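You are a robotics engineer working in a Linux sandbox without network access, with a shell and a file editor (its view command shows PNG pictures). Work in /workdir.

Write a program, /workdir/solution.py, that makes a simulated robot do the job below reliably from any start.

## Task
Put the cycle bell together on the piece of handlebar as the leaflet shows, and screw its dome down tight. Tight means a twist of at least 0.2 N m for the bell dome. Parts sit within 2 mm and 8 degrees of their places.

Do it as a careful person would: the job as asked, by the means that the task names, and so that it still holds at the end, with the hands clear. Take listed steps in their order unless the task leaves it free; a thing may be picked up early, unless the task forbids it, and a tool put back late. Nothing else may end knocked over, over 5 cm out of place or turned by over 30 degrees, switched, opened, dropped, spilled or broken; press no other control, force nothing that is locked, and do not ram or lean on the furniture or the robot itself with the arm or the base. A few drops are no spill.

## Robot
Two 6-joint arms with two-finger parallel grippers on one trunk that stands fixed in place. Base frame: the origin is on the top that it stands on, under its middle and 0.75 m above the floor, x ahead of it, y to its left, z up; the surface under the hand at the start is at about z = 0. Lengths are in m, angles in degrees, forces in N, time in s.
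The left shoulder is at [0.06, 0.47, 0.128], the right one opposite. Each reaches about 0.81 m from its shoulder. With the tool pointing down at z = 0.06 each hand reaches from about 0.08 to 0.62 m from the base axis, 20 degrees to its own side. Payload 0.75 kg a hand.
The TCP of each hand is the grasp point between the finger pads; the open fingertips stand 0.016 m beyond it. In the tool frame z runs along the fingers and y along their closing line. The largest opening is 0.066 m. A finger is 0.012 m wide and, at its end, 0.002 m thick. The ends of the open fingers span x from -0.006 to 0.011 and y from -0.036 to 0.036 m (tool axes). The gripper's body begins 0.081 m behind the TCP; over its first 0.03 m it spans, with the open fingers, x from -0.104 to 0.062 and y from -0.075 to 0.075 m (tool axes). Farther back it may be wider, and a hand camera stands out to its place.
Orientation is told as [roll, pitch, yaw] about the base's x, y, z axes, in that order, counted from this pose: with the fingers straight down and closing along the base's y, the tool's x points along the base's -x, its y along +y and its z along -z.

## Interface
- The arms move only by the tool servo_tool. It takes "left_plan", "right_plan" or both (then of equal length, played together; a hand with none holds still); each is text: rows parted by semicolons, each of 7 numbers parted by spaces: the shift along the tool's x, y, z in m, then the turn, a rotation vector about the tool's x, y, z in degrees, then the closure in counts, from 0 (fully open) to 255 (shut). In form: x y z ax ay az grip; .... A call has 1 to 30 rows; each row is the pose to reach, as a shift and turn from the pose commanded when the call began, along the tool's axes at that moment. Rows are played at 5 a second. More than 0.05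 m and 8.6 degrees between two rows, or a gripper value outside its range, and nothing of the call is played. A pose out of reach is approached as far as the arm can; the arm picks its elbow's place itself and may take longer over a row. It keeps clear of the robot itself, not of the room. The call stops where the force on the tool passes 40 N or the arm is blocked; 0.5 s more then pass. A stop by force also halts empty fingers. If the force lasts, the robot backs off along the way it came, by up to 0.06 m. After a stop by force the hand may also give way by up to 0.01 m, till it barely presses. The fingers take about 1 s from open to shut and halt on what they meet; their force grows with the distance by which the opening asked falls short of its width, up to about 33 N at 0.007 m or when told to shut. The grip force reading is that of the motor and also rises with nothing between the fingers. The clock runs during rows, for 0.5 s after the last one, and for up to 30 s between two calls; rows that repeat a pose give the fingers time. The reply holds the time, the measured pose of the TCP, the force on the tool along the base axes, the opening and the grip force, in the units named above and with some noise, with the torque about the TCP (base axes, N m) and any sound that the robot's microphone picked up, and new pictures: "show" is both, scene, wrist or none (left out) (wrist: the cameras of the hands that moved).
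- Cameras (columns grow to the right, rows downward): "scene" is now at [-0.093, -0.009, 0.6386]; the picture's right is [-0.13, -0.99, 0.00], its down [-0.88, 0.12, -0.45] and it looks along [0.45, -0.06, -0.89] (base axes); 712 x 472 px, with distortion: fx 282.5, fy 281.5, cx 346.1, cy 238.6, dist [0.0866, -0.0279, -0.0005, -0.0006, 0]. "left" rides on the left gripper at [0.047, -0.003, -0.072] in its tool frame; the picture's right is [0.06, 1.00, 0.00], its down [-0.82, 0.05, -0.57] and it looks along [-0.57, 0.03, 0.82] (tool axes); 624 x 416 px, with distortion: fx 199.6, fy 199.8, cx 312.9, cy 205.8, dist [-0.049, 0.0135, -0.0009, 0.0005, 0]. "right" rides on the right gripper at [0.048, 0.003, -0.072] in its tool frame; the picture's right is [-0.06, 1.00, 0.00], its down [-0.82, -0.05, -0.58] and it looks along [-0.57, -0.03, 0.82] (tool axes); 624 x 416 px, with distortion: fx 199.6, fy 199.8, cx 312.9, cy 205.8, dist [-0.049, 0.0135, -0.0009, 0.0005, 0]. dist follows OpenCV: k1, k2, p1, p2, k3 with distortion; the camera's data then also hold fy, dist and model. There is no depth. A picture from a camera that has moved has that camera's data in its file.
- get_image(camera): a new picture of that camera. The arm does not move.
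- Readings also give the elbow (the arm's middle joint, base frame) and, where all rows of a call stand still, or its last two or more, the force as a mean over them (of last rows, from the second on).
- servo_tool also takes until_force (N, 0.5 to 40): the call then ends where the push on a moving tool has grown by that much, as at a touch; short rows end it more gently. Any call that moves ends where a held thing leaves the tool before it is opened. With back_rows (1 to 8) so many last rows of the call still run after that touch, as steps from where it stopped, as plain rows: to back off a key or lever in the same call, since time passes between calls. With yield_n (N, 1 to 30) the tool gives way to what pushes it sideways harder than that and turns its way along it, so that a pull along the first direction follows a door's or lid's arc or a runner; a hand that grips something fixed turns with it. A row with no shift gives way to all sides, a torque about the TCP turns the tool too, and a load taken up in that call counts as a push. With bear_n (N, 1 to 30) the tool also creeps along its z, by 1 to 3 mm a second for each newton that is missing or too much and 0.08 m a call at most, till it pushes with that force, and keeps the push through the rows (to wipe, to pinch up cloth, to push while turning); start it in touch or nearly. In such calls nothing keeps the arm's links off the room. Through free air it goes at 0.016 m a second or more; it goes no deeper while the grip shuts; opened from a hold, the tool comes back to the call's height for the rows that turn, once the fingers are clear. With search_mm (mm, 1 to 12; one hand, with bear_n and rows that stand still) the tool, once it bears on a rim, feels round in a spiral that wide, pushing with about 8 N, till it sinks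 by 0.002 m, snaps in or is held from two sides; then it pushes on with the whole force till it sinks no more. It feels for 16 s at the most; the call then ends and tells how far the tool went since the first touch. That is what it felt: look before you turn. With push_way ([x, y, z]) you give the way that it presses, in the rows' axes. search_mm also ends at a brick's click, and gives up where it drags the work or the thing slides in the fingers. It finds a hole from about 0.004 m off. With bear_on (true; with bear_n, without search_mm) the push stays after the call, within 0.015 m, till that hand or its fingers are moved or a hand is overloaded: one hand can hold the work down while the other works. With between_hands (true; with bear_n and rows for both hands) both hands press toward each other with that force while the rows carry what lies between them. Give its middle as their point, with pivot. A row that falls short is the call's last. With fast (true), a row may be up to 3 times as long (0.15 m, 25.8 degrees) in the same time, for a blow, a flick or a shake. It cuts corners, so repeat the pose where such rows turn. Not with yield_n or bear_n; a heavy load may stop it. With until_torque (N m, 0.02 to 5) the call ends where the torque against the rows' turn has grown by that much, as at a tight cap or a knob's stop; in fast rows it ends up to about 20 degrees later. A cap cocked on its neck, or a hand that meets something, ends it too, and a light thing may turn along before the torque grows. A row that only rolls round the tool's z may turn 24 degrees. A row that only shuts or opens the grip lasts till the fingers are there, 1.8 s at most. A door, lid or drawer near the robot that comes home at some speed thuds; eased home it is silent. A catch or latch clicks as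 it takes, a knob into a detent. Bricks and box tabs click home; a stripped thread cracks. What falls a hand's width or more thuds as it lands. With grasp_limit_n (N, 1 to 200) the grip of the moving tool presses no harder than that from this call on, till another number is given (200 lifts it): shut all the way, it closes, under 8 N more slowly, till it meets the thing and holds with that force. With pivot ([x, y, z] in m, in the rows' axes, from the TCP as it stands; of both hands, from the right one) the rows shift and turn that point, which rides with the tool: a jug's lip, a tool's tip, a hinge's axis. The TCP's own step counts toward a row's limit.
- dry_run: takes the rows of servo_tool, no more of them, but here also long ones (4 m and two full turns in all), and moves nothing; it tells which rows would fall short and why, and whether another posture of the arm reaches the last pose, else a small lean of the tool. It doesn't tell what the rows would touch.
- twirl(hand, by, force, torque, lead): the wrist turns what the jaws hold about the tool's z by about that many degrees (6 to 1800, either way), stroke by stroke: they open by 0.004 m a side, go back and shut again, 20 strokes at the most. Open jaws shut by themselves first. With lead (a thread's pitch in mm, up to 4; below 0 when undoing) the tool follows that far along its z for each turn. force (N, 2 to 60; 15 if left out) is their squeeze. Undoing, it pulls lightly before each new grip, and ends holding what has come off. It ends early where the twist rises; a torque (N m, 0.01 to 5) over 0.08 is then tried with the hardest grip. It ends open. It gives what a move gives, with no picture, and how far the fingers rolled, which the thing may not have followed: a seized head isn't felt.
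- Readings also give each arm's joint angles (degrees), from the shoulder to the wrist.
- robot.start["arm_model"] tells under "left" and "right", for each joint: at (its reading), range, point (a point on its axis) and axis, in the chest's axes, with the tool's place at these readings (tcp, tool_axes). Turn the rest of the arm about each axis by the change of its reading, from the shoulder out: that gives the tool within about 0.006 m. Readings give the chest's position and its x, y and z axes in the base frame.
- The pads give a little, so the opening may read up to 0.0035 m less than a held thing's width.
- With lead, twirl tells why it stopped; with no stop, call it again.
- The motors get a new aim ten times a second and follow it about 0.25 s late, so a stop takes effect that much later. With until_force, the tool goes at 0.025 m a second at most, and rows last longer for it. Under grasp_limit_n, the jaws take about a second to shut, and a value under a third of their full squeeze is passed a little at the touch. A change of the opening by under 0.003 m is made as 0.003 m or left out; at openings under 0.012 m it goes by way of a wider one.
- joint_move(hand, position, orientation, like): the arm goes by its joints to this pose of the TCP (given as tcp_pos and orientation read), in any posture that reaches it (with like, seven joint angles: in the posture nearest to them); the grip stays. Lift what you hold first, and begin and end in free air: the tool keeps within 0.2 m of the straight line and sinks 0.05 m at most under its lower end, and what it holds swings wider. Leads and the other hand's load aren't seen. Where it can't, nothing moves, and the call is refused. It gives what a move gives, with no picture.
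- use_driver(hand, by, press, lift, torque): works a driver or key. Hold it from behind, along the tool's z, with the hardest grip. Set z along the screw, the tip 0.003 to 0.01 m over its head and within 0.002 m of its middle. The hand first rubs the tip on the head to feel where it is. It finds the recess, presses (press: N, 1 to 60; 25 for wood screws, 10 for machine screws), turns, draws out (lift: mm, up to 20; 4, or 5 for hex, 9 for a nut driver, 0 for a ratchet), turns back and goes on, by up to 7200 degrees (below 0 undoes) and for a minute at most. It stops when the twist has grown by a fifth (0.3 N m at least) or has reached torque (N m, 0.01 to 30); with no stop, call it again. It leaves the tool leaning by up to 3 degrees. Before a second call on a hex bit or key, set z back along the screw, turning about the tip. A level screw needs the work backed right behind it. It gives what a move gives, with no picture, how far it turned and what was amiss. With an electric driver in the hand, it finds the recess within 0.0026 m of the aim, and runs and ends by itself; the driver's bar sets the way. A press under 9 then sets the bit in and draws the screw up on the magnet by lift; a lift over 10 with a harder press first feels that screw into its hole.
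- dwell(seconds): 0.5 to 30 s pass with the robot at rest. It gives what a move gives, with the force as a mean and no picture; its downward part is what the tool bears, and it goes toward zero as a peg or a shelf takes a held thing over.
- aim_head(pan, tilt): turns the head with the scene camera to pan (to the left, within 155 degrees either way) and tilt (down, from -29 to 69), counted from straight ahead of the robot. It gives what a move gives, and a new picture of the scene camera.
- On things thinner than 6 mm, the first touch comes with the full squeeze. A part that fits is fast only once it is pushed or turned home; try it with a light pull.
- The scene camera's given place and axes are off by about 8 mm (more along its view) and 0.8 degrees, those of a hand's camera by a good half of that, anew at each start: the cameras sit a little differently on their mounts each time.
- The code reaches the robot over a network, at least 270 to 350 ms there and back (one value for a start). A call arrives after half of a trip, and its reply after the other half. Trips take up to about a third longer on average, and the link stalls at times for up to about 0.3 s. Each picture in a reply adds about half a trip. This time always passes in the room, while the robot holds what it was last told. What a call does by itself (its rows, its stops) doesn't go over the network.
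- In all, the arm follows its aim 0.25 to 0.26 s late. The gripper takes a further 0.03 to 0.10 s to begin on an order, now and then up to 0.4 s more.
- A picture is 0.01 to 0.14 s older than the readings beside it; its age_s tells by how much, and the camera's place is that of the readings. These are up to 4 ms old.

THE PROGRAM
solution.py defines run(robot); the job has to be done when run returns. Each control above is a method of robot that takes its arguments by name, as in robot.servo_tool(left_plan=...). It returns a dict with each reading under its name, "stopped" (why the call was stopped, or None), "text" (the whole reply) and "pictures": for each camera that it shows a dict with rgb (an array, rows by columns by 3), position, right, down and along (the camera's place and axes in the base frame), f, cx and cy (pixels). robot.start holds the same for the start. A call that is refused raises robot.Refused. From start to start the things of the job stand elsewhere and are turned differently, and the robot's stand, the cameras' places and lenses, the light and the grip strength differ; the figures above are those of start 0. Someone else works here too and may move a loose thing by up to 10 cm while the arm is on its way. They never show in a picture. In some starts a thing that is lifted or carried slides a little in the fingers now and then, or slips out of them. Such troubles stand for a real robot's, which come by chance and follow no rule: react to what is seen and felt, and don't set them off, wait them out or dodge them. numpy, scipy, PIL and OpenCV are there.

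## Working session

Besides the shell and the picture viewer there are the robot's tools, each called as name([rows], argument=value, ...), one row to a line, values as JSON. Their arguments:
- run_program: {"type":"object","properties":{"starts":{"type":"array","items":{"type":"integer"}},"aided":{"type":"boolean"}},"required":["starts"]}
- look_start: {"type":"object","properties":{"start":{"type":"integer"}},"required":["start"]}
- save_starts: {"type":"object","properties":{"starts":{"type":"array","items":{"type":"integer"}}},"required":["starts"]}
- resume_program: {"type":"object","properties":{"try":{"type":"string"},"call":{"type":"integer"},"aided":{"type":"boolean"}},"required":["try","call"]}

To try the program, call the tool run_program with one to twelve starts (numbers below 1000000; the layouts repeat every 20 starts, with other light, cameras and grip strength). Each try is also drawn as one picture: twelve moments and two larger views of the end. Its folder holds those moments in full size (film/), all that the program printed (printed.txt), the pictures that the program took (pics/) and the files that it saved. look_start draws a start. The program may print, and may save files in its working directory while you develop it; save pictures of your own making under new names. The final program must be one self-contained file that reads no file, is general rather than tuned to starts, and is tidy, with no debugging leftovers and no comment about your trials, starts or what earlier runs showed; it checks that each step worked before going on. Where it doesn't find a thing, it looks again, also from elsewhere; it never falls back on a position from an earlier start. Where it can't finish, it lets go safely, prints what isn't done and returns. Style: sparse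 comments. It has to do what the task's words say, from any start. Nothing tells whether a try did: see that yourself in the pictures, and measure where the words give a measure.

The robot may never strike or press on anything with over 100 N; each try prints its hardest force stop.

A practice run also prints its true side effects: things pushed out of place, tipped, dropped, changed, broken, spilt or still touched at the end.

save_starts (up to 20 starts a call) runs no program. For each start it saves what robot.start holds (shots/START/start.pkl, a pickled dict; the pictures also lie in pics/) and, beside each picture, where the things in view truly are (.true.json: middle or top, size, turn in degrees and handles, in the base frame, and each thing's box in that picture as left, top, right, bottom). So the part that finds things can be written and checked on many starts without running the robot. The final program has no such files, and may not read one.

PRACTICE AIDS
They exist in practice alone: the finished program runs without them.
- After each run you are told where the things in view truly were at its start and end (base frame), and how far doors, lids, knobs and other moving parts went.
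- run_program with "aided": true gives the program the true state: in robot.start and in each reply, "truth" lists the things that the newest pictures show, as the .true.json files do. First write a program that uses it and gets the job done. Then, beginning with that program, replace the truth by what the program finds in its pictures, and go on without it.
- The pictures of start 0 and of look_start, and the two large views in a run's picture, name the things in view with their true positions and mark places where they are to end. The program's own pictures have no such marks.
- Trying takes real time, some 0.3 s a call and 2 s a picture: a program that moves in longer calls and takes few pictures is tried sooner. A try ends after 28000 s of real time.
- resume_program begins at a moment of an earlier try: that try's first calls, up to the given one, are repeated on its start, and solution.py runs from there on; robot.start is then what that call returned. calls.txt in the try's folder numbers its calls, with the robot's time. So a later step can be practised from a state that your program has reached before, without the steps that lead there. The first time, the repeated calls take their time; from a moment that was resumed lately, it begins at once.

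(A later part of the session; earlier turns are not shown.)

```bash
cd /workdir && cat src/a_base.py src/d_arm.py src/f_load.py
```

```text
"""Assembles the cycle bell. Lengths are in mm and angles in degrees; poses are 4 x 4 matrices."""
from collections import namedtuple
from functools import lru_cache

import cv2
import numpy as np
from scipy.optimize import least_squares
from scipy.spatial.transform import Rotation


# ---------------------------------------------------------------- poses and kinematics

def frame(rotation=None, place=(0, 0, 0)):
    pose = np.eye(4)
    if rotation is not None:
        pose[:3, :3] = rotation
    pose[:3, 3] = place
    return pose


def inv(pose):
    return frame(pose[:3, :3].T, -pose[:3, :3].T @ pose[:3, 3])


def turn(x=0., y=0., z=0.):
    return cv2.Rodrigues(np.radians(np.array([x, y, z], float)))[0]


def twist(v):
    return frame(turn(*v[3:]), v[:3])


def untwist(pose):
    return np.r_[pose[:3, 3], Rotation.from_matrix(pose[:3, :3]).as_rotvec(degrees=True)]


def at(x=0., y=0., z=0., yaw=0.):
    return frame(turn(z=yaw), (x, y, z))


def raised(pose, by):
    return at(z=by) @ pose


def backed(pose, by):
    return pose @ at(z=-by)


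def apply(pose, points):
    return np.asarray(points, float) @ pose[:3, :3].T + pose[:3, 3]


def unit(v):
    return v / np.maximum(np.linalg.norm(v, axis=-1, keepdims=True), 1e-12)


def wrap(angle, period=360):
    return (angle + period / 2) % period - period / 2


def yaw_of(pose):
    return np.degrees(np.arctan2(pose[1, 0] - pose[0, 1], pose[0, 0] + pose[1, 1]))


def tilt_of(pose):
    return np.degrees(np.arccos(np.clip(pose[2, 2], -1, 1)))


def gap(a, b):
    return np.linalg.norm(a[:2, 3] - b[:2, 3])


DOWN = frame(np.diag([-1., 1., -1.]))
SIDE = {"left": 1, "right": -1}
UPPER_ARM = np.array([59.5, 0, 300])
FOREARM, HAND = 300., 200.
# The upper arms are kept from leaning far back, where the room is not seen.
JOINT_LOW = np.array([-170, -20, 27, -150, 14, -168])
JOINT_HIGH = np.array([170, 68, 165, 150, 121, 168])


def shoulder(hand):
    return np.array([60, 470 * SIDE[hand], 128.])


def forward(hand, q):
    upper = turn(z=q[0]) @ turn(y=q[1])
    fore = upper @ turn(y=q[2])
    tool = fore @ turn(z=q[3]) @ turn(y=q[4]) @ turn(z=q[5])
    return frame(tool, shoulder(hand) + upper @ UPPER_ARM + FOREARM * fore[:, 2] + HAND * tool[:, 2])


def inverse(hand, pose):
    """Joint angles for a tool pose; out of reach, those of the stretched arm."""
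    wrist = pose[:3, 3] - HAND * pose[:3, 2] - shoulder(hand)
    upper, kink = np.linalg.norm(UPPER_ARM), np.arctan2(UPPER_ARM[0], UPPER_ARM[2])
    bend = np.arccos(np.clip((wrist @ wrist - upper ** 2 - FOREARM ** 2) / (2 * upper * FOREARM), -1, 1))
    lift = np.arctan2(np.hypot(*wrist[:2]), wrist[2]) - np.arctan2(FOREARM * np.sin(bend), upper + FOREARM * np.cos(bend))
    q = np.degrees([np.arctan2(wrist[1], wrist[0]), lift - kink, bend + kink])
    m = (turn(z=q[0]) @ turn(y=q[1] + q[2])).T @ pose[:3, :3]
    return np.r_[q, np.degrees([np.arctan2(m[1, 2], m[0, 2]), np.arccos(np.clip(m[2, 2], -1, 1)), np.arctan2(m[2, 1], -m[2, 0])])]


def slack(q):
    """How far the joints are from their nearest limit."""
    return min((q - JOINT_LOW).min(), (JOINT_HIGH - q).min())


# ---------------------------------------------------------------- arms

OPENINGS = [0, 9.9, 18.9, 34.9, 49.9, 65.6], [255, 220, 180, 120, 60, 0]
WIDE = 65.6
# How far each joint trails its command, at first guess.
BACKLASH = np.array([.16, .7, .3, .12, .2, .18])


class Trouble(Exception):
    """A step did not work."""


def nominal_mount(hand):
    x = np.array([.06 * SIDE[hand], .9982, 0])
    z = np.array([-.574, .0345 * SIDE[hand], .8182])
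    z = unit(z - x * (x @ z))
    return frame(np.array([x, np.cross(z, x), z]).T, [47.5, -2.8 * SIDE[hand], -72])


def between(a, b, step, angle=7.):
    """Evenly spaced poses on the straight way from a (left out) to b."""
    move = untwist(inv(a) @ b)
    n = int(max(1, np.ceil(np.linalg.norm(move[:3]) / step), np.ceil(np.linalg.norm(move[3:]) / angle)))
    return [a @ twist(move * (k + 1) / n) for k in range(n)]


class Arm:
    """One arm, moved in true poses: it allows for joint offsets and friction, and knows its camera's mount."""

    def __init__(self, robot, hand):
        self.robot, self.hand = robot, hand
        self.mount = nominal_mount(hand)
        self.offsets, self.base = np.zeros(6), np.eye(4)
        self.stand, self.sightings = None, []
        self.grip = 0
        self.lead = np.c_[np.zeros(6), BACKLASH]
        self.doubt = np.array([np.diag([1, (b / 2) ** 2]) for b in BACKLASH])
        self.read(robot.start)
        self.forget_aim()

    def read(self, reply):
        self.reply = reply
        angles = Rotation.from_euler("xyz", reply[self.hand + "_orientation"], degrees=True)
        self.joints = inverse(self.hand, frame(angles.as_matrix(), np.array(reply[self.hand + "_tcp_pos"]) * 1000) @ DOWN)
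        self.width = reply[self.hand + "_width"] * 1000
        self.bears = reply[self.hand + "_wrist_force"][2] > 5
        self.torque = reply[self.hand + "_wrist_torque"][2]
        return reply

    def forget_aim(self):
        """After a call that moved the commanded pose by itself, takes it to be where the tool is."""
        self.aim = self.joints.copy()
        self.doubt[:, 0, 0] += BACKLASH ** 2

    def pose(self, joints):
        return self.base @ forward(self.hand, joints + self.offsets)

    @property
    def tool(self):
        return self.pose(self.joints)

    def solve(self, pose):
        return inverse(self.hand, inv(self.base) @ pose) - self.offsets

    def heading(self, point):
        return np.degrees(np.arctan2(*(point - shoulder(self.hand))[1::-1]))

    def play(self, aims, look=False, hold=1, **options):
        """Commands a series of joint angles; tells whether all of it was played."""
        poses = [forward(self.hand, self.aim)]
        for aim in aims:
            poses += between(poses[-1], forward(self.hand, aim), 45, 8)
        poses += poses[-1:] * hold
        while len(poses) > 1:
            rows = [untwist(inv(poses[0]) @ pose) for pose in poses[1:21]]
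            poses = poses[len(rows):]
            plan = ";".join("%.6f %.6f %.6f %.4f %.4f %.4f %d" % (*row[:3] / 1000, *row[3:], self.grip) for row in rows)
            show = "wrist" if look and len(poses) == 1 else "none"
            reply = self.read(self.robot.servo_tool(**{self.hand + "_plan": plan}, show=show, **options))
            if reply["stopped"] or "out of reach" in reply["text"]:
                self.forget_aim()
                return False
        self.aim = np.array(aims[-1])
        return True

    def follow(self, path, look=False, touch=False):
        """Goes through a series of joint angles, leading each joint by its backlash."""
        before = q = self.joints
        lead, run, aims = self.aim - q, np.zeros(6), []
        for target in path:
            step, q = target - q, target
            run = np.where(step * run < 0, step, run + step)
            edge = self.lead[:, 0] + np.sign(run) * self.lead[:, 1] * np.where(abs(run) < .3, .85, 1)
            lead = lead + (edge - lead) * np.clip(abs(step) / .04, 0, 1) * (np.sign(run) * (edge - lead) > 0)
            aims.append(q + lead)
        done = self.play(aims, look)
        if done and not touch and not self.bears:
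            self.learn_backlash(run, self.joints - before)
        return done

    def learn_backlash(self, asked, moved):
        """A Kalman filter for each joint on the middle and the half width of its dead band."""
        for j in range(6):
            self.doubt[j] += np.diag([.0003, .0001]) * (1 + abs(moved[1:3]).sum())
            way = np.array([1, np.sign(asked[j])])
            miss = self.aim[j] - self.joints[j] - way @ self.lead[j]
            if abs(asked[j]) > 1 or moved[j] * way[1] > .1 or miss * way[1] > 0:
                gain = self.doubt[j] @ way / (way @ self.doubt[j] @ way + .15 ** 2)
                self.lead[j] += gain * miss
                self.doubt[j] -= np.outer(gain, way @ self.doubt[j])
        self.lead[:, 1] = np.clip(self.lead[:, 1], BACKLASH / 4, BACKLASH * 2)

    def line(self, a, b, step):
        return [self.solve(pose) for pose in between(a, b, step)]

    def move(self, pose, step=20, look=False, touch=False):
        return self.follow(self.line(self.tool, pose, step), look, touch)

    def relax(self, press=0.):
        """Aims at where the arm stands, or by press below it."""
        return self.play([inverse(self.hand, raised(forward(self.hand, self.joints + self.lead[:, 0]), -press))])

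    def open(self, width, look=False):
        self.grip = round(np.interp(width, *OPENINGS))
        return self.play([self.aim], look)

    def shut(self, force=200, look=False):
        self.grip = 255
        return self.play([self.aim], look, grasp_limit_n=force)

    def roll(self, to, step, **options):
        """Turns the last joint alone; tells whether it got there."""
        while abs(to - self.aim[5]) > .01:
            by = np.clip(to - self.aim[5], -170, 170)
            rows = np.linspace(0, by, int(min(30, np.ceil(abs(by) / step))) + 1)[1:]
            plan = ";".join("0 0 0 0 0 %.3f %d" % (row, self.grip) for row in rows)
            if self.read(self.robot.servo_tool(**{self.hand + "_plan": plan}, show="none", **options))["stopped"]:
                self.forget_aim()
                return False
            self.aim[5] += by
        return True

    def within_reach(self, pose, pull=0):
        """The pose drawn toward the shoulder by pull, and farther if the arm would be stretched."""
        inward = unit((shoulder(self.hand) - pose[:3, 3]) * [1, 1, 0])
        while self.solve(at(*inward * pull) @ pose)[2] < JOINT_LOW[2] + 3 and pull < 300:
            pull += 4
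        return at(*inward * pull) @ pose

    def picture(self):
        """The hand camera's picture from where the arm stands now."""
        if self.hand not in self.reply.get("pictures", {}):
            self.reply = {**self.reply, "pictures": self.robot.get_image(camera=self.hand)["pictures"]}
        picture = Picture(self.reply["pictures"][self.hand])
        picture.camera = self.tool @ self.mount
        picture.block_fingers(self.mount, self.width)
        return picture

    def calibrate_mount(self):
        """Finds how the camera sits on the hand from its view of the fingers at three openings."""
        information, pull = np.diag(1 / np.array([3, 3, 4, .45, .45, .45]) ** 2), np.zeros(6)
        nominal = nominal_mount(self.hand)
        # The fingers are fitted in the camera's frame, so that their pose errs as the mount does.
        for width in (14, 36, WIDE):
            self.open(width, look=True)
            picture = self.picture()
            picture.camera, picture.blocked = np.eye(4), picture.blocked & False
            fingers = finger_shape(self.width).moved(inv(nominal))
            guess = twist(np.linalg.solve(information, pull))
            if not pull.any():
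                guess = at(*picture.best_shift(fingers, guess, 22)[0] * .35)
            fit = picture.fit(fingers, np.eye(4), [3, 3, 4, .45, .45, .45], (10, 8, 6, 4, 3, 2, 2), start=guess)
            if fit.quality > .4:
                information += fit.information
                pull += fit.information @ untwist(fit.pose)
        if not pull.any():
            raise Trouble("the %s camera does not show its fingers" % self.hand)
        self.mount = nominal @ inv(twist(np.linalg.solve(information, pull)))

    def learn(self, picture, fit, known=None):
        """Refits the joint offsets to all sightings of the stand, whose place may be known from the other arm."""
        spread = np.linalg.inv(fit.information + np.eye(6) * 1e-3) + np.diag([.4, .4, .4, .1, .1, .1]) ** 2
        self.sightings.append((self.joints, self.mount @ inv(picture.camera) @ fit.pose, np.linalg.cholesky(np.linalg.inv(spread)).T))

        def misses(x):
            stand = inv(at(x[6], x[7], 0, x[8]))
            return np.concatenate([x[:6] / 1.5] + [weight @ untwist(stand @ forward(self.hand, q + x[:6]) @ seen)
                                                   for q, seen, weight in self.sightings])

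        x = least_squares(misses, np.r_[self.offsets, fit.pose[:2, 3], yaw_of(fit.pose)], loss="soft_l1", f_scale=2).x
        shift = np.mean([forward(self.hand, q) - forward(self.hand, q + x[:6]) for q, _, _ in self.sightings], 0)[:2, 3]
        self.offsets, self.base = x[:6], at(*(shift if known is None else known[:2, 3] - x[6:8]))
        self.stand = self.base @ at(x[6], x[7], 0, x[8])


# ---------------------------------------------------------------- a part in the fingers

class Load:
    def __init__(self, arm, part, hold, pose):
        self.arm, self.part, self.hold = arm, part, hold
        self.held = inv(arm.tool) @ pose
        self.held[1, 3] -= self.contact[1]
        self.settled, self.quality = self.held, 0.

    @property
    def pose(self):
        return self.arm.tool @ self.held

    @property
    def contact(self):
        """The middle of the grip, from the fingertips along the tool's axes."""
        return apply(self.held, self.hold.grip[:3]) - TIP

    @property
    def is_held(self):
        return self.arm.grip == 255 and self.arm.width > 1.5

    def tool_for(self, pose):
        return pose @ inv(self.held)

    def points(self):
        return np.r_[gripper_points(round(self.arm.width)), apply(self.held, self.part.shape.skin)]

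    def look(self, first=False):
        """Sees how the part sits in the fingers now, also if it has slid."""
        if not self.is_held or abs(self.arm.width - self.hold.grip.width + 1) > 3.5:
            raise Trouble("the %s is not properly in the fingers" % self.part.name)
        tool, picture, shape = self.arm.tool, self.arm.picture(), self.part.shape
        pads, guess = tool @ frame(None, TIP - [0, 0, 3]), tool @ self.settled
        fit = picture.fit(shape, guess, (1.2, .5, 1.5, 1.5, 2.5, 5) if first else (.7, .4, .7, .7, 1.5, 3), axes=pads)
        slides = [np.zeros(6)] + [sign * v for v in np.diag([3., 0, 3, 0, 14, 12])[[0, 2, 4, 5]] for sign in (-1, 1)]
        if fit.quality < .35:
            slides += [2 * v for v in slides[1:]]
        slid = max([picture.fit(shape, guess, (3, .5, 2, 1.5, 10, 12), (6, 4, 3, 2, 2), start=pads @ twist(v) @ inv(pads) @ guess, axes=pads)
                    for v in slides], key=evidence)
        note("   held", untwist(inv(pads) @ fit.pose @ inv(guess) @ pads), fit.quality, "loose", untwist(inv(pads) @ slid.pose @ inv(guess) @ pads), slid.quality)
        has_slid = slid.quality > max(.3, fit.quality * 1.15 + .05) and slid.seen > .6 * fit.seen
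        note("   SLID") if has_slid else None
        fit = slid if has_slid else fit
        self.held, self.quality = inv(tool) @ fit.pose, fit.quality
        if has_slid or first:
            self.settled = self.held
```

```bash
cd /workdir && cat src/e_plan.py src/g_table.py; cat dev/hook.py
```

```text
# ---------------------------------------------------------------- planning

NO_WAY = 100.
# How much wider than a part the fingers are opened to take it, and to let it go.
SPARES, SPARE_TO_LET_GO = (14, 8), 5

Thing = namedtuple("Thing", "shape pose margin")
# A hold on a part at a pose: what it costs, the tool's pose and the opening.
Option = namedtuple("Option", "cost pose tool opening")
Way = namedtuple("Way", "cost arm hold start end")
NOWHERE = Way(NO_WAY, None, None, None, None)


class Hold:
    """The tool's pose on a part, leaning about the line on which the fingers close."""

    def __init__(self, grip, lean):
        self.grip, self.lean = grip, lean
        self.pose = at(*grip[:4]) @ frame(turn(y=lean)) @ at(z=-grip.bite) @ DOWN @ frame(None, -TIP)
        sight = unit(apply(self.pose, nominal_mount("left")[:3, 3]) - grip[:3])
        # To line a part up over its pin the camera has to look down on it.
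        self.blindness = max(0, np.degrees(np.arccos(sight[2])) - 42) / 4
        self.mounts = abs(lean) <= 36 and not grip.handle
        self.failures = 0


@lru_cache(None)
def holds_on(part):
    holds = [Hold(grip, lean) for grip in part.grips for lean in range(-180, 180, 12)]
    return [hold for hold in holds if part.shape.distance(apply(hold.pose, gripper_points(hold.grip.width + 3))) > 0]


def crowding(points, things):
    """A cost for how near the points come to things."""
    cost = 0.
    for shape, pose, margin in things:
        floor = min(0, margin - 2)
        distance = shape.distance(apply(inv(pose), points))
        cost += NO_WAY if distance < floor else 10 * (max(0, margin - distance) / (margin - floor)) ** 2
    return cost


def strain(arm, *poses):
    room = min(slack(arm.solve(pose)) for pose in poses)
    return NO_WAY if room < 2 else max(0, 10 - room) / 8


def option(arm, hold, pose, things, spares, rise):
    """What it takes to hold a part at a pose; the tool is raised a little where the fingers would meet the table."""
    tool = pose @ hold.pose
    lean, slant = np.degrees([np.arccos(np.clip(-tool[2, 2], -1, 1)), np.arcsin(min(1, abs(tool[2, 1])))])
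    cost = NO_WAY if lean > 56 or slant > 30 else strain(arm, tool, raised(tool, rise))
    best = Option(NO_WAY, pose, tool, 0)
    for k, spare in enumerate(spares if cost < NO_WAY else ()):
        opening = min(hold.grip.width + spare, WIDE)
        local = gripper_points(round(opening))
        points = apply(tool, local)
        lift = max(0, .3 - (points[:, 2] - 3 * (local[:, 2] < -60)).min())
        crowded = crowding(points + [0, 0, lift], things) if lift < 4 else NO_WAY
        total = cost + crowded + k + lift / 2 + lean / 24 + (slant / 15) ** 2 + abs(arm.solve(tool)[5]) / 500
        best = min(best, Option(total, pose, raised(tool, lift), opening), key=lambda o: o.cost)
        if crowded < 1:
            break
    return best


def options(arm, part, pose, things, holds, spares=SPARES, rise=20):
    """For each hold that is possible, its best option among the poses that look the same."""
    found = {}
    for hold in holds:
        best = min((option(arm, hold, pose @ twin, things, spares, rise) for twin in part.twins), key=lambda o: o.cost)
        if best.cost < NO_WAY:
            found[hold] = best._replace(cost=best.cost + hold.grip.cost + hold.failures)
    return found


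def best_way(arm, starts, ends):
    ways = [Way(starts[hold].cost + ends[hold].cost, arm, hold, starts[hold], ends[hold]) for hold in starts if hold in ends]
    return cheapest(ways)


def cheapest(ways):
    return min(ways, key=lambda way: way.cost, default=NOWHERE)


def shortlist(found, part, pose, count=8):
    """The cheapest of the holds in found that come from above when the part is at pose."""
    upright = [hold for hold in found if any((pose @ twin @ hold.pose)[2, 2] < -.55 and abs((pose @ twin @ hold.pose)[2, 1]) < .3
                                            for twin in part.twins)]
    return sorted(upright, key=lambda hold: found[hold].cost)[:count]


def turns_to_stand(pose):
    """How many times a part has to be set down before it is upright."""
    return int(tilt_of(pose) > 20) + int(tilt_of(pose) > 125)


def route(arm, target, points, things):
    """Joint angles on a way to the target that keeps the points (in the tool's frame) clear of things."""
    def risk(path, near, floor):
        worst = 0.
        for q in path:
            swept = apply(arm.pose(q), points)
            worst = max(worst, crowding(swept, near) + max(0, floor - swept[:, 2].min()) + NO_WAY * (slack(q) < -3))
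        return worst

    def way_up(end, height):
        lowest = apply(end, points)[:, 2].min()
        # On the way up a thing may be as near as it is at the start.
        near = [thing._replace(margin=min(thing.margin, thing.shape.distance(apply(inv(thing.pose) @ end, points)) - 1)) for thing in things]
        rise, ways = max(0, height - lowest), []
        for k, pose in enumerate((raised(end, rise), backed(end, rise / max(.5, -end[2, 2])))):
            for pull in (0, 50, 120):
                high = arm.within_reach(pose, pull)
                cost = risk(arm.line(end, high, 8), near, min(lowest - 1, 10)) + risk([arm.solve(high)], wide, 0) / 2
                ways.append((cost + pull / 100 + k / 10, high))
                if cost < .1 and len(ways) == 1:
                    return ways[0]
        return min(ways, key=lambda way: way[0])

    wide = [thing._replace(margin=min(thing.margin + 14, 39)) for thing in things]
    best = np.inf, None
    for height in (20, 45, 70, 100, 125, 160):
        if height / 200 > best[0]:
            break
        (up, a), (down, b) = way_up(arm.tool, height), way_up(target, height)
        qa, qb = arm.solve(a), arm.solve(b)
        across = list(np.linspace(qa, qb, int(max(abs(qb - qa).max() / 7, gap(a, b) / 20)) + 2))
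        path = arm.line(arm.tool, a, 15) + across + [qb] + arm.line(b, target, 12)
        best = min(best, (height / 200 + up + down + risk(across, wide, 15), path), key=lambda b: b[0])
    if best[0] >= NO_WAY:
        raise Trouble("the %s hand has no clear way" % arm.hand)
    return best[1]


# ---------------------------------------------------------------- knowing the table and moving over it

HEAD_AIMS = (0, 58), (-20, 50), (20, 50), (0, 68)
SPINS = 0, 90, -90, 180, 45, -45, 135, -135


class Table:
    def __init__(self, robot):
        self.robot = robot
        self.arms = [Arm(robot, hand) for hand in SIDE]
        self.stand = self.leaflet = None
        self.scene_shift = np.zeros(3)
        # Loose things have places in the base frame, seated ones in the stand's.
        self.places, self.seated = {}, {}
        self.fallen, self.misleading = set(), []

    def stand_for(self, arm):
        return self.stand if arm is None or arm.stand is None else arm.stand

    def fixtures(self, stand, but=None):
        return [(STAND, stand)] + [(part.shape, stand @ pose) for part, pose in self.seated.items() if part is not but]

    def obstacles(self, arm, but=None, near=7):
        return ([Thing(*thing, near) for thing in self.fixtures(self.stand_for(arm), but)]
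                + [Thing(*thing, 15) for thing in ROBOT] + [Thing(LEAFLET, self.leaflet, 25)]
                + [Thing(part.shape, pose, max(near, 8)) for part, pose in self.places.items() if part is not but])

    def nearest_arm(self, point):
        return min(self.arms, key=lambda arm: np.linalg.norm(point - shoulder(arm.hand)) + 60 * (arm.stand is None))

    # ------------------------------------------------------------ moving

    def travel(self, arm, target, load=None, look=True, but=None):
        points = load.points() if load else gripper_points(round(arm.width))
        if not arm.follow(route(arm, target, points, self.obstacles(arm, load.part if load else but)), look):
            raise Trouble("the %s hand was stopped on its way" % arm.hand)

    def park(self, arm):
        home = at(345, 370 * SIDE[arm.hand], 225) @ DOWN
        if self.stand is None:
            arm.move(home, 35)
        elif gap(arm.tool, home) > 40:
            self.travel(arm, home, look=False)

    def viewpoints(self, arm, point, distance, spins=SPINS, clear=True):
        """Poses from which the tool points at a point, the most upright first."""
        things = self.obstacles(arm, near=16)
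        for lean, spin in [(lean, spin) for lean in range(0, 60, 10) for spin in spins]:
            pose = at(*point, arm.heading(point)) @ frame(turn(y=-lean)) @ at(0, 0, distance + lean / 2, spin) @ DOWN
            ends = apply(inv(self.stand_for(arm)), [(pose @ arm.mount)[:3, 3], point])
            if strain(arm, pose, raised(pose, 10)) < 1 and crowding(apply(pose, gripper_points(66)), things) < 1:
                if not (clear and STAND.hides(ends[0], ends[1:], shrink=1.)[0]):
                    yield pose

    def look_at(self, arm, point, distances, spins=SPINS, clear=True):
        """A picture from the first viewpoint that can be reached, if any."""
        view = next((view for distance in distances for view in self.viewpoints(arm, point, distance, spins, clear)), None)
        if view is not None:
            self.travel(arm, view)
            return arm.picture()

    def take_turn(self, arm):
        """Parks the other arm; on its first turn, an arm learns its own errors from views of the stand."""
        other = self.arms[arm is self.arms[0]]
        self.park(other)
        if len(arm.sightings) >= 3:
            return
        if arm.stand is None:
            self.park(arm)
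            arm.calibrate_mount()
        for distance, spin in ((125, 0), (95, 70), (95, -70), (90, 0), (110, 35), (110, -35), (140, 0)):
            guess = self.stand_for(arm)
            picture = self.look_at(arm, guess[:3, 3] + [0, 0, 40], [distance], [spin], False) if len(arm.sightings) < 4 else None
            if picture is None:
                continue
            others = self.fixtures(guess)[1:] if len(arm.sightings) > 1 else []
            start = search(picture, STAND, [guess @ at(yaw=yaw) for yaw in (-6, -3, 0, 3, 6)], 36, others).pose
            fit = picture.fit(STAND, guess, (15, 15, 10, 4, 4, 4), (8, 6, 4, 3, 2, 2), others, start)
            note("  calib", arm.hand, untwist(inv(guess) @ fit.pose), fit.quality, fit.seen)
            if fit.quality > .45:
                arm.learn(picture, fit, other.stand)
                shift = arm.stand[:3, 3] - self.stand[:3, 3]
                self.scene_shift += shift
                self.stand, self.leaflet = at(*shift) @ self.stand, at(*shift) @ self.leaflet
                self.places = {part: at(*shift) @ pose for part, pose in self.places.items()}
        if len(arm.sightings) < 3:
            raise Trouble("the %s camera does not show the stand" % arm.hand)
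        note("  stand", arm.stand[:2, 3], yaw_of(arm.stand), "offsets", arm.offsets, "base", arm.base[:2, 3])

    # ------------------------------------------------------------ looking

    def scene(self, aim):
        picture = Picture(self.robot.aim_head(pan=aim[0], tilt=aim[1])["pictures"]["scene"])
        picture.camera[:3, 3] += self.scene_shift
        return picture

    def find_stand(self):
        for arm in self.arms:
            self.park(arm)
        for aim in HEAD_AIMS:
            view = TopView(self.scene(aim))
            self.leaflet = view.leaflet()
            if self.leaflet is not None:
                view.hide([(LEAFLET, self.leaflet)], 7)
                fit = view.stand()
                if fit is not None and fit.quality > .4:
                    self.stand = at(*fit.pose[:2, 3], 0, yaw_of(fit.pose))
                    return
        raise Trouble("the stand and the leaflet were not found")

    def note_places(self, picture, arm=None, sought=None):
        """Takes the places of the loose things from a picture; tells whether it shows the one sought."""
        stand, shown = self.stand_for(arm), []
        loose = [part for part in (*PARTS, REST) if part not in self.seated]
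        for part, found in survey(picture, loose, self.leaflet, self.fixtures(stand), self.fallen, stand).items():
            for mark, pose in found:
                moved = gap(pose, self.places[part]) if part in self.places else np.inf
                least = .17 if arm is None or moved < 30 else .25 if part is sought else .5
                if mark > least and not any(p is part and (by is arm or by is not None) and gap(pose, place) < 15 for p, by, place in self.misleading):
                    note("  sees", part.name, mark, pose[:3, 3], yaw_of(pose), tilt_of(pose), "moved", moved) if moved > 3 or part is sought else None
                    self.places[part] = pose
                    shown.append(part)
                    break
        return sought in shown

    def scan(self, part, aim=HEAD_AIMS[0]):
        for arm in self.arms:
            self.park(arm)
        picture = self.scene(aim)
        leaflet = TopView(picture).leaflet()
        self.leaflet = self.leaflet if leaflet is None else leaflet
        return self.note_places(picture, sought=part)

    def glance(self, part, x, y):
        point = np.array([x, y, 0])
        arm = self.nearest_arm(point)
        self.take_turn(arm)
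        arm.open(WIDE)
        picture = self.look_at(arm, point, (125, 160), clear=False)
        return picture is not None and self.note_places(picture, arm, part)

    def seek(self, part, near=None):
        """Looks for a part where it fell, with the head's camera, then with the hands' about the stand and all over."""
        if near is not None and self.glance(part, *near[:2]) or self.scan(part) or part in self.places:
            return
        spots = [apply(self.stand, (x, y, 0))[:2] for x, y in ((90, 0), (-50, 0), (70, -90), (70, 90))]
        spots += [(x, y) for y in (-60, -220, 60, 220) for x in (130, 280, 430)]
        if not any(self.glance(part, *spot) for spot in spots) and not any(self.scan(part, aim) for aim in HEAD_AIMS[1:]):
            self.fallen.add(part)
            self.misleading = []
            raise Trouble("the %s was not found" % part.name)

    def examine(self, part):
        """Finds how a part lies from close views on two sides."""
        point = part.centre(self.places[part])
        arm = self.nearest_arm(point)
        self.take_turn(arm)
        arm.open(WIDE)
        picture = self.look_at(arm, part.centre(self.places[part]), (100, 130))
        pictures, sides = [], []
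        if picture is not None and self.note_places(picture, arm, part):
            point = part.centre(self.places[part])
            for view in (view for distance in (50, 75, 100) for view in self.viewpoints(arm, point, distance)):
                side = unit((view @ arm.mount)[:3, 3] - point)
                if len(sides) < 2 and all(side @ other < .88 for other in sides):
                    self.travel(arm, view)
                    pictures.append(arm.picture())
                    sides.append(side)
        quality, pose = identify(pictures or [picture], part, point, self.fixtures(arm.stand), arm.stand) if picture else (0, None)
        note("  examined", len(pictures), quality, *([pose[:3, 3], yaw_of(pose), tilt_of(pose), part.lowest(pose)] if picture else []))
        if quality < .33:
            self.misleading.append((part, arm if pictures else None, self.places.pop(part)))
            raise Trouble("the %s is not where it was seen" % part.name)
        self.places[part] = pose

    def sight(self, arm, load=None):
        """The stand's pose as the hand's camera sees it now."""
        others = self.fixtures(arm.stand)[1:] + ([(load.part.shape, load.pose)] if load else [])
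        picture = arm.picture()
        fit = picture.fit(STAND, arm.stand, (1, 1, 1, .3, .3, .3), (4, 3, 2, 2), others)
        if fit.quality < .55:
            start = picture.lined_up(STAND, arm.stand, 14, others)[0]
            fit = max(fit, picture.fit(STAND, arm.stand, (4, 4, 3, 1, 1, 1), (6, 4, 3, 2, 2), others, start), key=lambda f: f.quality)
        note("   sight", untwist(inv(arm.stand) @ fit.pose), fit.quality, fit.seen)
        if fit.quality < .3:
            raise Trouble("the stand is not where it was")
        return fit.pose

    def refit(self, arm, part, pose, reach):
        picture, others = arm.picture(), self.fixtures(arm.stand)
        start = picture.lined_up(part.shape, pose, reach, others)[0]
        tilt = .3 if tilt_of(pose) < 1 else 2
        fit = picture.fit(part.shape, pose, (3, 3, 1.3, tilt, tilt, 5), (4, 3, 2, 2), others, start, level_axes(part.shape, pose))
        note("  refit", (fit.pose - pose)[:3, 3], wrap(yaw_of(fit.pose) - yaw_of(pose)), fit.quality, "at", fit.pose[:3, 3])
        if fit.quality < .3:
            raise Trouble("the %s has moved" % part.name)
        return fit.pose




# DEV
import pickle as _pk, time as _time, traceback as _tb
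np.set_printoptions(precision=2,suppress=True,linewidth=220)
_LOG=[];_NOTES=[]
def note(*a):
    _NOTES.append('[%d] '%len(_LOG)+' '.join(('%.2f'%x if isinstance(x,float) else str(x)) for x in a))
def _decode(r):
    return {**r,'pictures':{c:{**p,'rgb':cv2.imdecode(p['rgb'],1) if p['rgb'].ndim<3 else p['rgb']} for c,p in r.get('pictures',{}).items()}}
class _Rec:
    def __init__(s,r):
        s._r=r; s.start=r.start; s.Refused=r.Refused; s._old=[]
        if globals().get('RESUME'):
            s.start,l=_pk.load(open('/workdir/runs/%s/log.pkl'%RESUME[0],'rb')); s._old=l[:RESUME[1]]
    def __getattr__(s,n):
        def f(**k):
            if len(_LOG)<len(s._old):
                o=s._old[len(_LOG)]; _LOG.append(o)
                if (n,k)!=o[:2]: note('REPLAY DIFFERS',n,o[0])
                return _decode(o[2])
            if 'experiment' in globals() and s._old and not _JOB[1:]:
                _JOB.append(1); raise _Switch()
            try: r=getattr(s._r,n)(**k)
            except s.Refused as e:
                note('REFUSED',n,e); raise
            _LOG.append((n,k,{**r,'pictures':{c:{**p,'rgb':cv2.imencode('.png',np.asarray(p['rgb'],np.uint8))[1]} for c,p in r.get('pictures',{}).items()}}))
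            if r.get('stopped'): note('STOPPED',r['stopped'])
            for key in r:
                if 'sound' in key or 'reach' in key or 'heard' in key: note('REPLY',key,r[key])
            return r
        return f
class _Switch(BaseException): pass
_JOB=[]
def _run(robot):
    _JOB.append(Job(robot))
    try: _JOB[0].work()
    except _Switch: experiment(_JOB[0])
def run(robot):
    t=_time.process_time(); rec=_Rec(robot)
    try: _run(rec)
    except Exception: _NOTES.append(_tb.format_exc()); print('CRASH',_tb.format_exc()[-600:])
    finally:
        print('calls',len(_LOG),'pics',sum(len(x[2]['pictures']) for x in _LOG),'t',max([x[2].get('t',0) for x in _LOG]+[0]),'cpu %.0f'%(_time.process_time()-t))
        open('notes.txt','w').write('\n'.join(_NOTES)+'\n'); _pk.dump((rec.start,_LOG),open('log.pkl','wb'))
```

```bash
cd /workdir && cat src/b_shapes.py; cat dev/check.py
```

```text
# ---------------------------------------------------------------- shapes

# Colour cues: weights on red, green and blue that rise from outside an edge to inside it.
DARK = np.array([-1, -1, -1.]) / 3
BLUE = np.array([-1, 0, 1.])
RED = np.array([.8, -.96, 0])
PALE = np.array([0, .2, .8])
BRASS = np.array([.48, .4, -.88])
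ALONG_Y = np.array([[1., 0, 0], [0, 0, -1], [0, 1, 0]])
OUTLINE, FACE, ALWAYS = 0, 1, 2


def circle(r, x=0., y=0., n=24, start=0, end=360):
    a = np.radians(np.linspace(start, end, n, endpoint=end - start < 360))
    return np.c_[x + r * np.cos(a), y + r * np.sin(a)]


def box(x0, x1, y0, y1):
    return np.array([[x0, y0], [x1, y0], [x1, y1], [x0, y1]], float)


def stadium(half, r):
    return np.r_[circle(r, half, 0, 9, -90, 90), circle(r, -half, 0, 9, 90, 270)]


class Shape:
    """Convex prisms that fill space, and samples of the edges by which a camera knows them."""

    def __init__(self, step=1.):
        self.step, self.solids, self.rows = step, [], []

    def line(self, a, b, out1, out2, cue, weight=1., signed=True, kind=OUTLINE, owner=-1):
        length = np.linalg.norm(b - a)
        n = max(1, round(length / self.step))
        for t in (np.arange(n) + .5) / n:
            self.rows.append(np.r_[a + t * (b - a), (b - a) / length, out1, out2, cue,
                                   weight * min(1, length / n / self.step), signed, kind, owner])

    def prism(self, polygon, z0, z1, cue=None, axes=np.eye(3), ends=(0, 1), **style):
        sides = np.roll(polygon, -1, 0) - polygon
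        out = np.c_[unit(np.c_[sides[:, 1], -sides[:, 0]]), np.zeros(len(sides))] @ axes.T
        low, high = [np.c_[polygon, np.full(len(sides), z)] @ axes.T for z in (z0, z1)]
        up = axes[:, 2]
        self.solids.append((np.r_[out, [up, -up]], np.r_[(out * low).sum(1), z1, -z0], np.r_[low, high]))
        if cue is None:
            return
        style["owner"] = len(self.solids) - 1
        for i in range(len(sides)):
            self.line(low[i], high[i], out[i], out[i - 1], cue, **style)
            for end in ends:
                rim = (low, high)[end]
                self.line(rim[i - 1], rim[i], out[i - 1], (-up, up)[end], cue, **style)

    def hole(self, r, x, z0, z1, weight):
        for z, facing in ((z0, -1), (z1, 1)):
            self.ring(circle(r, x, 0, 12), z, DARK, facing=facing, weight=weight)

    def ring(self, polygon, z, cue, closed=True, facing=1, **style):
        points = np.c_[polygon, np.full(len(polygon), z)]
        for i in range(0 if closed else 1, len(points)):
            a, b = points[i - 1], points[i]
            self.line(a, b, unit(np.cross(b - a, [0, 0, 1])), [0, 0, facing], cue, kind=FACE, **style)

    def done(self):
        rows = np.array(self.rows)
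        self.points, self.along, self.out1, self.out2, self.cue = [rows[:, i:i + 3] for i in range(0, 15, 3)]
        self.weight, self.signed, self.kind, self.owner = rows[:, 15:].T
        self.middle = np.average(self.points, 0, self.weight)
        self.skin = np.concatenate([self.points] + [corners for _, _, corners in self.solids])
        return self

    def moved(self, pose):
        self.points = apply(pose, self.points)
        self.along, self.out1, self.out2 = [v @ pose[:3, :3].T for v in (self.along, self.out1, self.out2)]
        return self

    def distance(self, points):
        """How near the points come to the shape; 40 stands for anything farther."""
        least = 40.
        points = points[((points > self.skin.min(0) - least) & (points < self.skin.max(0) + least)).all(1)]
        for out, level, corners in self.solids if len(points) else ():
            near = points[((points > corners.min(0) - least) & (points < corners.max(0) + least)).all(1)]
            least = (near @ out.T - level).max(1).min(initial=least)
        return least

    def hides(self, eye, points, owner=None, shrink=.3):
        hidden = np.zeros(len(points), bool)
        for i, (out, level, _) in enumerate(self.solids):
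            rate = (points - eye) @ out.T
            rate[abs(rate) < 1e-9] = 1e-9
            t = (level - shrink - out @ eye) / rate
            crossed = np.where(rate < 0, t, 0).max(1) < np.minimum(np.where(rate > 0, t, 1).min(1), 1)
            hidden |= crossed if owner is None else crossed & (owner != i)
        return hidden

    def visible(self, eye):
        """Indices of the edge samples seen from eye, with their directions along and outward across the view."""
        view = eye - self.points
        faces1, faces2 = (view * self.out1).sum(1) > 0, (view * self.out2).sum(1) > 0
        i = np.flatnonzero(np.where(self.kind == OUTLINE, faces1 != faces2, faces2 | (self.kind == ALWAYS)))
        i = i[~self.hides(eye, self.points[i], self.owner[i])]
        out = self.out1[i] + self.out2[i] * (self.kind[i, None] == OUTLINE)
        across = unit(np.cross(self.along[i], view[i]))
        return i, self.along[i], across * np.sign((across * out).sum(1))[:, None]


class Dome(Shape):
    """A smooth convex body of revolution, known by its silhouette alone."""

    def __init__(self, radius=29.3, skirt=10., height=29., power=2.35):
        super().__init__()
        a = np.linspace(0, np.pi / 2, 30)
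        profile = [(radius, 0.)] + list(zip(radius * np.cos(a) ** (2 / power), skirt + (height - skirt) * np.sin(a) ** (2 / power)))
        self.middle = np.array([0, 0, 14.])
        self.points = np.concatenate([np.c_[circle(r, n=120), np.full(120, z)] for r, z in profile])
        self.weight, self.signed = np.ones(len(self.points)), np.zeros(len(self.points))
        self.cue = np.tile(-2 * DARK, (len(self.points), 1))
        for r, z0, z1 in ((radius, 0, 19), (24, 19, 25), (15, 25, height)):
            self.prism(circle(r), z0, z1)
        self.skin = self.points[::7]

    def visible(self, eye):
        axis = unit(self.middle - eye)
        u = unit(np.cross(axis, [.6, .8, 0]))
        across = circle(1, n=120) @ [u, np.cross(axis, u)]
        view = self.points - eye
        return (across @ (view / (view @ axis)[:, None]).T).argmax(1), np.cross(axis, across), across


FRONT_PIN, SIDE_PIN = (-19., -2.), (0., -15.)
FLOOR, RIM, PIN_TOP, POST_TOP = 46., 50.2, 63., 78.


def stand_shape():
    s = Shape(2.)
    s.prism(box(-28, 28, -72, 72), 0, 3.8, BLUE)
    for y in (43.4, -56.8):
        s.prism(box(-14.6, 14.6, 3.8, 42.2), y, y + 13.4, BLUE, ALONG_Y, weight=.3)
    s.prism(circle(11, 0, 29.2), -68, 68, PALE, ALONG_Y, weight=.2, signed=False)
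    s.prism(circle(27.5, n=48), 41.3, FLOOR, PALE, ends=(0,), weight=.3, signed=False)
    s.ring(circle(27.55, n=44, start=-160, end=160), RIM, PALE, closed=False, signed=False)
    s.ring(circle(26, n=44, start=-160, end=160), RIM, DARK, closed=False, weight=.4)
    for x in (-20, 20):
        for y in (-64, 64):
            s.ring(circle(4.6, x, y, 12), 5, -BLUE)
    s.prism(circle(3, n=8), FLOOR, POST_TOP)
    for pin in (FRONT_PIN, SIDE_PIN):
        s.prism(circle(1.5, *pin, 6), FLOOR, PIN_TOP)
    return s.done()


def lever_shape():
    s = Shape()
    s.prism(circle(4.36), 0, 9.3, RED)
    s.prism(box(-22.4, -2.6, -3.45, 3.45), .2, 2.4, RED)
    pad = [[-25.5, -8.1], [-23.4, -8.1], [-22.4, -7.1], [-22.4, 7.1], [-23.4, 8.1], [-25.5, 8.1], [-26.5, 7.1], [-26.5, -7.1]]
    s.prism(np.array(pad), .5, 14, RED, weight=.6)
    sector = np.r_[[[3, -.8]], circle(18.1, n=4, start=-14, end=14), [[3, .8]]]
    s.prism(sector @ turn(z=-28.5)[:2, :2].T, 0, 2.4, RED)
    s.hole(1.95, 0, 0, 9.3, 2)
    return s.done()


def gear_shape():
    s = Shape()
    s.prism(circle(9.4, n=36), 3.6, 9.8, PALE)
    s.prism(circle(4.5, n=12), 0, 3.6, PALE, ends=(0,), signed=False)
    s.hole(1.86, 0, 0, 9.8, 3)
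    return s.done()


def bridge_shape():
    s = Shape()
    s.prism(stadium(11.45, 4), 0, 6.3, BLUE)
    for x in (-11.5, 11.5):
        s.hole(1.85, x, 0, 6.3, 2)
    return s.done()


def striker_shape():
    s = Shape()
    s.prism(circle(5.75), 0, 15.2, DARK, weight=.3)
    s.prism(stadium(15, 5.6), 15.2, 18, .3 * DARK - .7 * BRASS)
    s.hole(3.25, 0, 0, 18, 2)
    for x in (-15, 15):
        s.prism(circle(5.15, x), 18, 21.7, BRASS)
        s.ring(circle(1.67, x, 0, 8), 22.2, -BRASS)
    return s.done()


# Corners of a finger in the tool frame, with y counted from the inner face of its tip.
FINGER = np.array([[17.04, 21.64, -29.53], [8.42, 2.65, 13.85], [8.41, .04, 15.78], [-1.76, -.08, 15.58],
                   [-16.89, 4.16, -25.75], [-25, 6.42, -47.99], [-19.63, 7.96, -58.4], [-19.41, 7.86, -62.86]])
TIP = np.array([3.3, 0, 15.7])


def finger_corners(width, side):
    return (FINGER + [0, width / 2, 0]) * [1, side, 1]


def finger_shape(width):
    s = Shape()
    for side in (-1, 1):
        corners = finger_corners(width, side)
        for i, out in ((0, (1, .5, .3)), (2, (0, -1, 1)), (3, (-1, -1, 0)), (4, (-1, -1, 0)), (6, (-1, -1, 0))):
            s.line(corners[i], corners[i + 1], np.array(out) * [1, side, 1], np.zeros(3), DARK, kind=ALWAYS)
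    return s.done()


def slab(z, x0, x1, y0, y1, step, filled=False):
    xs, ys = [np.linspace(a, b, int((b - a) / step) + 2) for a, b in ((x0, x1), (y0, y1))]
    return [(x, y, z) for x in xs for y in ys if filled or x in (x0, x1) or y in (y0, y1)]


@lru_cache(None)
def gripper_points(width):
    """Points on the gripper's surface, the closer together the nearer the fingertips."""
    sections = np.array([[-81, -27, 27, 5, 42], [-48, -26, 22, 5, 30], [-29.5, -19, 18, 3, 22.5], [15.7, -1.8, 8.4, 0, 2.2]])
    finger = []
    for z in [*np.linspace(15.7, -44, 20), -50, -57, -65, -73]:
        finger += slab(z, *[np.interp(z, sections[:, 0], c) for c in sections.T[1:]], 3.5 if z > -45 else 8)
    finger = np.array(finger) + [0, width / 2, 0]
    body = slab(-80, -105, 63, -76, 76, 10, True) + slab(-66, 36, 64, -18, 18, 8, True)
    body += slab(-95, -105, 63, -76, 76, 15) + slab(-111, -105, 63, -76, 76, 20) + slab(-150, -104, 62, -50, 50, 30)
    return np.r_[finger, finger * [1, -1, 1], body]


def rest_shape():
    s = Shape(2.)
    s.prism(box(-25, 25, -20, 20), 0, 4, BLUE + PALE / 2)
    s.prism(circle(3, n=8), 4, 19)
    return s.done()


def block(polygon, z0, z1, axes=np.eye(3)):
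    s = Shape(50.)
    s.prism(polygon, z0, z1, DARK, axes)
    return s.done()


STAND = stand_shape()
MAST_FOOT = block(circle(54, n=12), 0, 20)
MAST = block(np.array([[-28, 0], [28, 0], [-105, 500], [-200, 500]]), -24, 24, ALONG_Y)
SHOULDER = block(circle(125, n=12), 0, 100)
# The leaflet leans back from its front edge, which runs along y through the origin.
LEAFLET = block(np.array([[0, 0], [200, 0], [155, 268]]), -215, 215, ALONG_Y)

# A place to hold a part. x, y, z: its middle; yaw: the tool's turn on it; width: its size between the fingers;
# bite: how far the fingertips reach past it; cost: how poor a choice it is; handle: used only to turn the part.
Grip = namedtuple("Grip", "x y z yaw width bite cost handle", defaults=(0, False))


class Part:
    """colour, radius: the blob that it makes in a picture; period: the turn after which it looks the same (0: round);
    goal: its pose on the stand; top: the height of its pin; downs: its directions that point down when it lies tipped."""

    def __init__(self, name, shape, colour, radius, period, goal=np.eye(4), top=0., grips=(), downs=()):
        self.name, self.shape, self.colour, self.radius, self.period = name, shape, colour, radius, period
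        self.goal, self.entry, self.grips = goal, top - goal[2, 3], grips
        self.twins = [at(yaw=yaw) for yaw in range(0, 360, period or 15)]
        self.rests = [np.eye(4)]
        for down in unit(np.array(downs, float).reshape(-1, 3)):
            pose = frame(turn(*unit(np.cross(down, [0, 0, -1])) * np.degrees(np.arccos(-down[2]))))
            self.rests.append(raised(pose, -self.lowest(pose)))

    def lowest(self, pose):
        return apply(pose, self.shape.skin)[:, 2].min()

    def centre(self, pose):
        return apply(pose, self.shape.middle)

    def headings(self, rest, step):
        """The rest turned in all ways that look different, with the part's middle over the origin."""
        span = (self.period or 1) if tilt_of(rest) < 1 else 360
        return [at(yaw=yaw) @ at(*-self.centre(rest)[:2]) @ rest for yaw in range(0, span, step)]


LEVER = Part("thumb lever", lever_shape(), "red", 18, 360, at(*FRONT_PIN, FLOOR, -5.8), PIN_TOP,
             [Grip(0, 0, 7, yaw, 8.7, 3, abs(wrap(yaw, 180)) / 40) for yaw in range(0, 360, 20)]
             + [Grip(-24.45, 0, 8, yaw, 4.1 if yaw % 180 else 16.2, 3, 4 if yaw % 180 else .5, True) for yaw in range(0, 360, 90)],
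             [(-.112, -.994, 0), (.16, .987, 0), (-1, 0, 0), (.173, 0, .985)])
GEAR = Part("gear wheel", gear_shape(), "pale", 9, 0, at(*SIDE_PIN, FLOOR), PIN_TOP, [Grip(0, 0, 6.7, 0, 18, 3.7)],
            [(.59, 0, -.81), (1, 0, 0), (.001, 0, 1)])
BRIDGE = Part("gear bridge", bridge_shape(), "blue", 8, 180, at(-9.5, -8.5, 56.2, -34.4), PIN_TOP,
              [Grip(0, 0, 3.15, 90, 31, 2.6)] + [Grip(x, 0, 3.15, 0, 8, 2.6, .5 + abs(x) / 8) for x in (0, -8, 8)], [(0, 1, 0)])
STRIKER = Part("striker", striker_shape(), "brass", 20, 180, at(0, 0, 49, 90), POST_TOP,
               [Grip(0, 0, 16.6, 0, 11.5, 3.6), Grip(0, 0, 17.6, 90, 41, 4, .25), Grip(0, 0, 6, 90, 11.5, 3, 1, True)],
               [(0, 1, 0), (.001, 0, 1)])
DOME = Part("dome", Dome(), "pale", 29, 0, at(0, 0, 55.3), 61.3, [Grip(0, 0, 7.5, 0, 58.6, 3.5)])
REST = Part("striker rest", rest_shape(), "pale", 24, 180)
PARTS = LEVER, GEAR, BRIDGE, STRIKER, DOME


import sys,glob,pickle,re,numpy as np
N={'red thumb lever':('lev',(-24,-3,54),-90,360),'cream gear wheel':('gea',(0,-15,51),0,0),'blue gear bridge':('bri',(-9.5,-8.5,59.5),-34.4,180),'bell striker':('str',(0,0,60),90,180),'bell dome':('dom',(0,0,68),0,0)}
for d in sorted(sum([glob.glob(f'/workdir/runs/{a}*') for a in sys.argv[1:]],[])):
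    s,l=pickle.load(open(d+'/log.pkl','rb')); notes=open(d+'/notes.txt').read()
    H={n:[] for n in N}
    for i,(_,_,r) in enumerate(l):
        for t in r.get('truth') or []:
            if t['name'] in N: H[t['name']].append((i+1,np.array(t['centre'])*1000,t['yaw'],t.get('tilt',0)))
    out=d.split('/')[-1]
    if H['bell dome']:
        S=H['bell dome'][-1][1]*[1,1,0]
        for n,(k,c,y,p) in N.items():
            def err(h): return np.linalg.norm(h[1]-S-c),((h[2]-y+p/2)%p-p/2 if p else 0),h[3]
            if not H[n]: continue
            ok=[e[0]<(4 if k=='dom' else 2.1) and abs(e[1])<=8 and e[2]<8 for e in map(err,H[n])]
            since=H[n][max([j+1 for j,o in enumerate(ok) if not o]+[0])][0] if ok[-1] else -1
            first=next((H[n][j][0] for j,o in enumerate(ok) if o),-1)
            e=err(H[n][-1]); out+=' |%s %.1f %+d t%d @%d%s'%(k,*e,first,'' if since==first else '/%d'%since)
    F=max(np.linalg.norm(r[h+'_wrist_force']) for _,_,r in l for h in ('left','right') if h+'_wrist_force' in r)
    tw=re.findall(r'tighten \[([^]]*)\]',notes); tw=[max(map(float,t.split())) for t in tw]
    print(out,'F%.0f'%F,tw,*['%s:%d'%(k,notes.count(k)) for k in ('NOT IN','SLID','STRAIGHTEN','RELAY','TROUBLE','STOPPED','examined','REPLY') if notes.count(k)>(k=='STOPPED')])
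```

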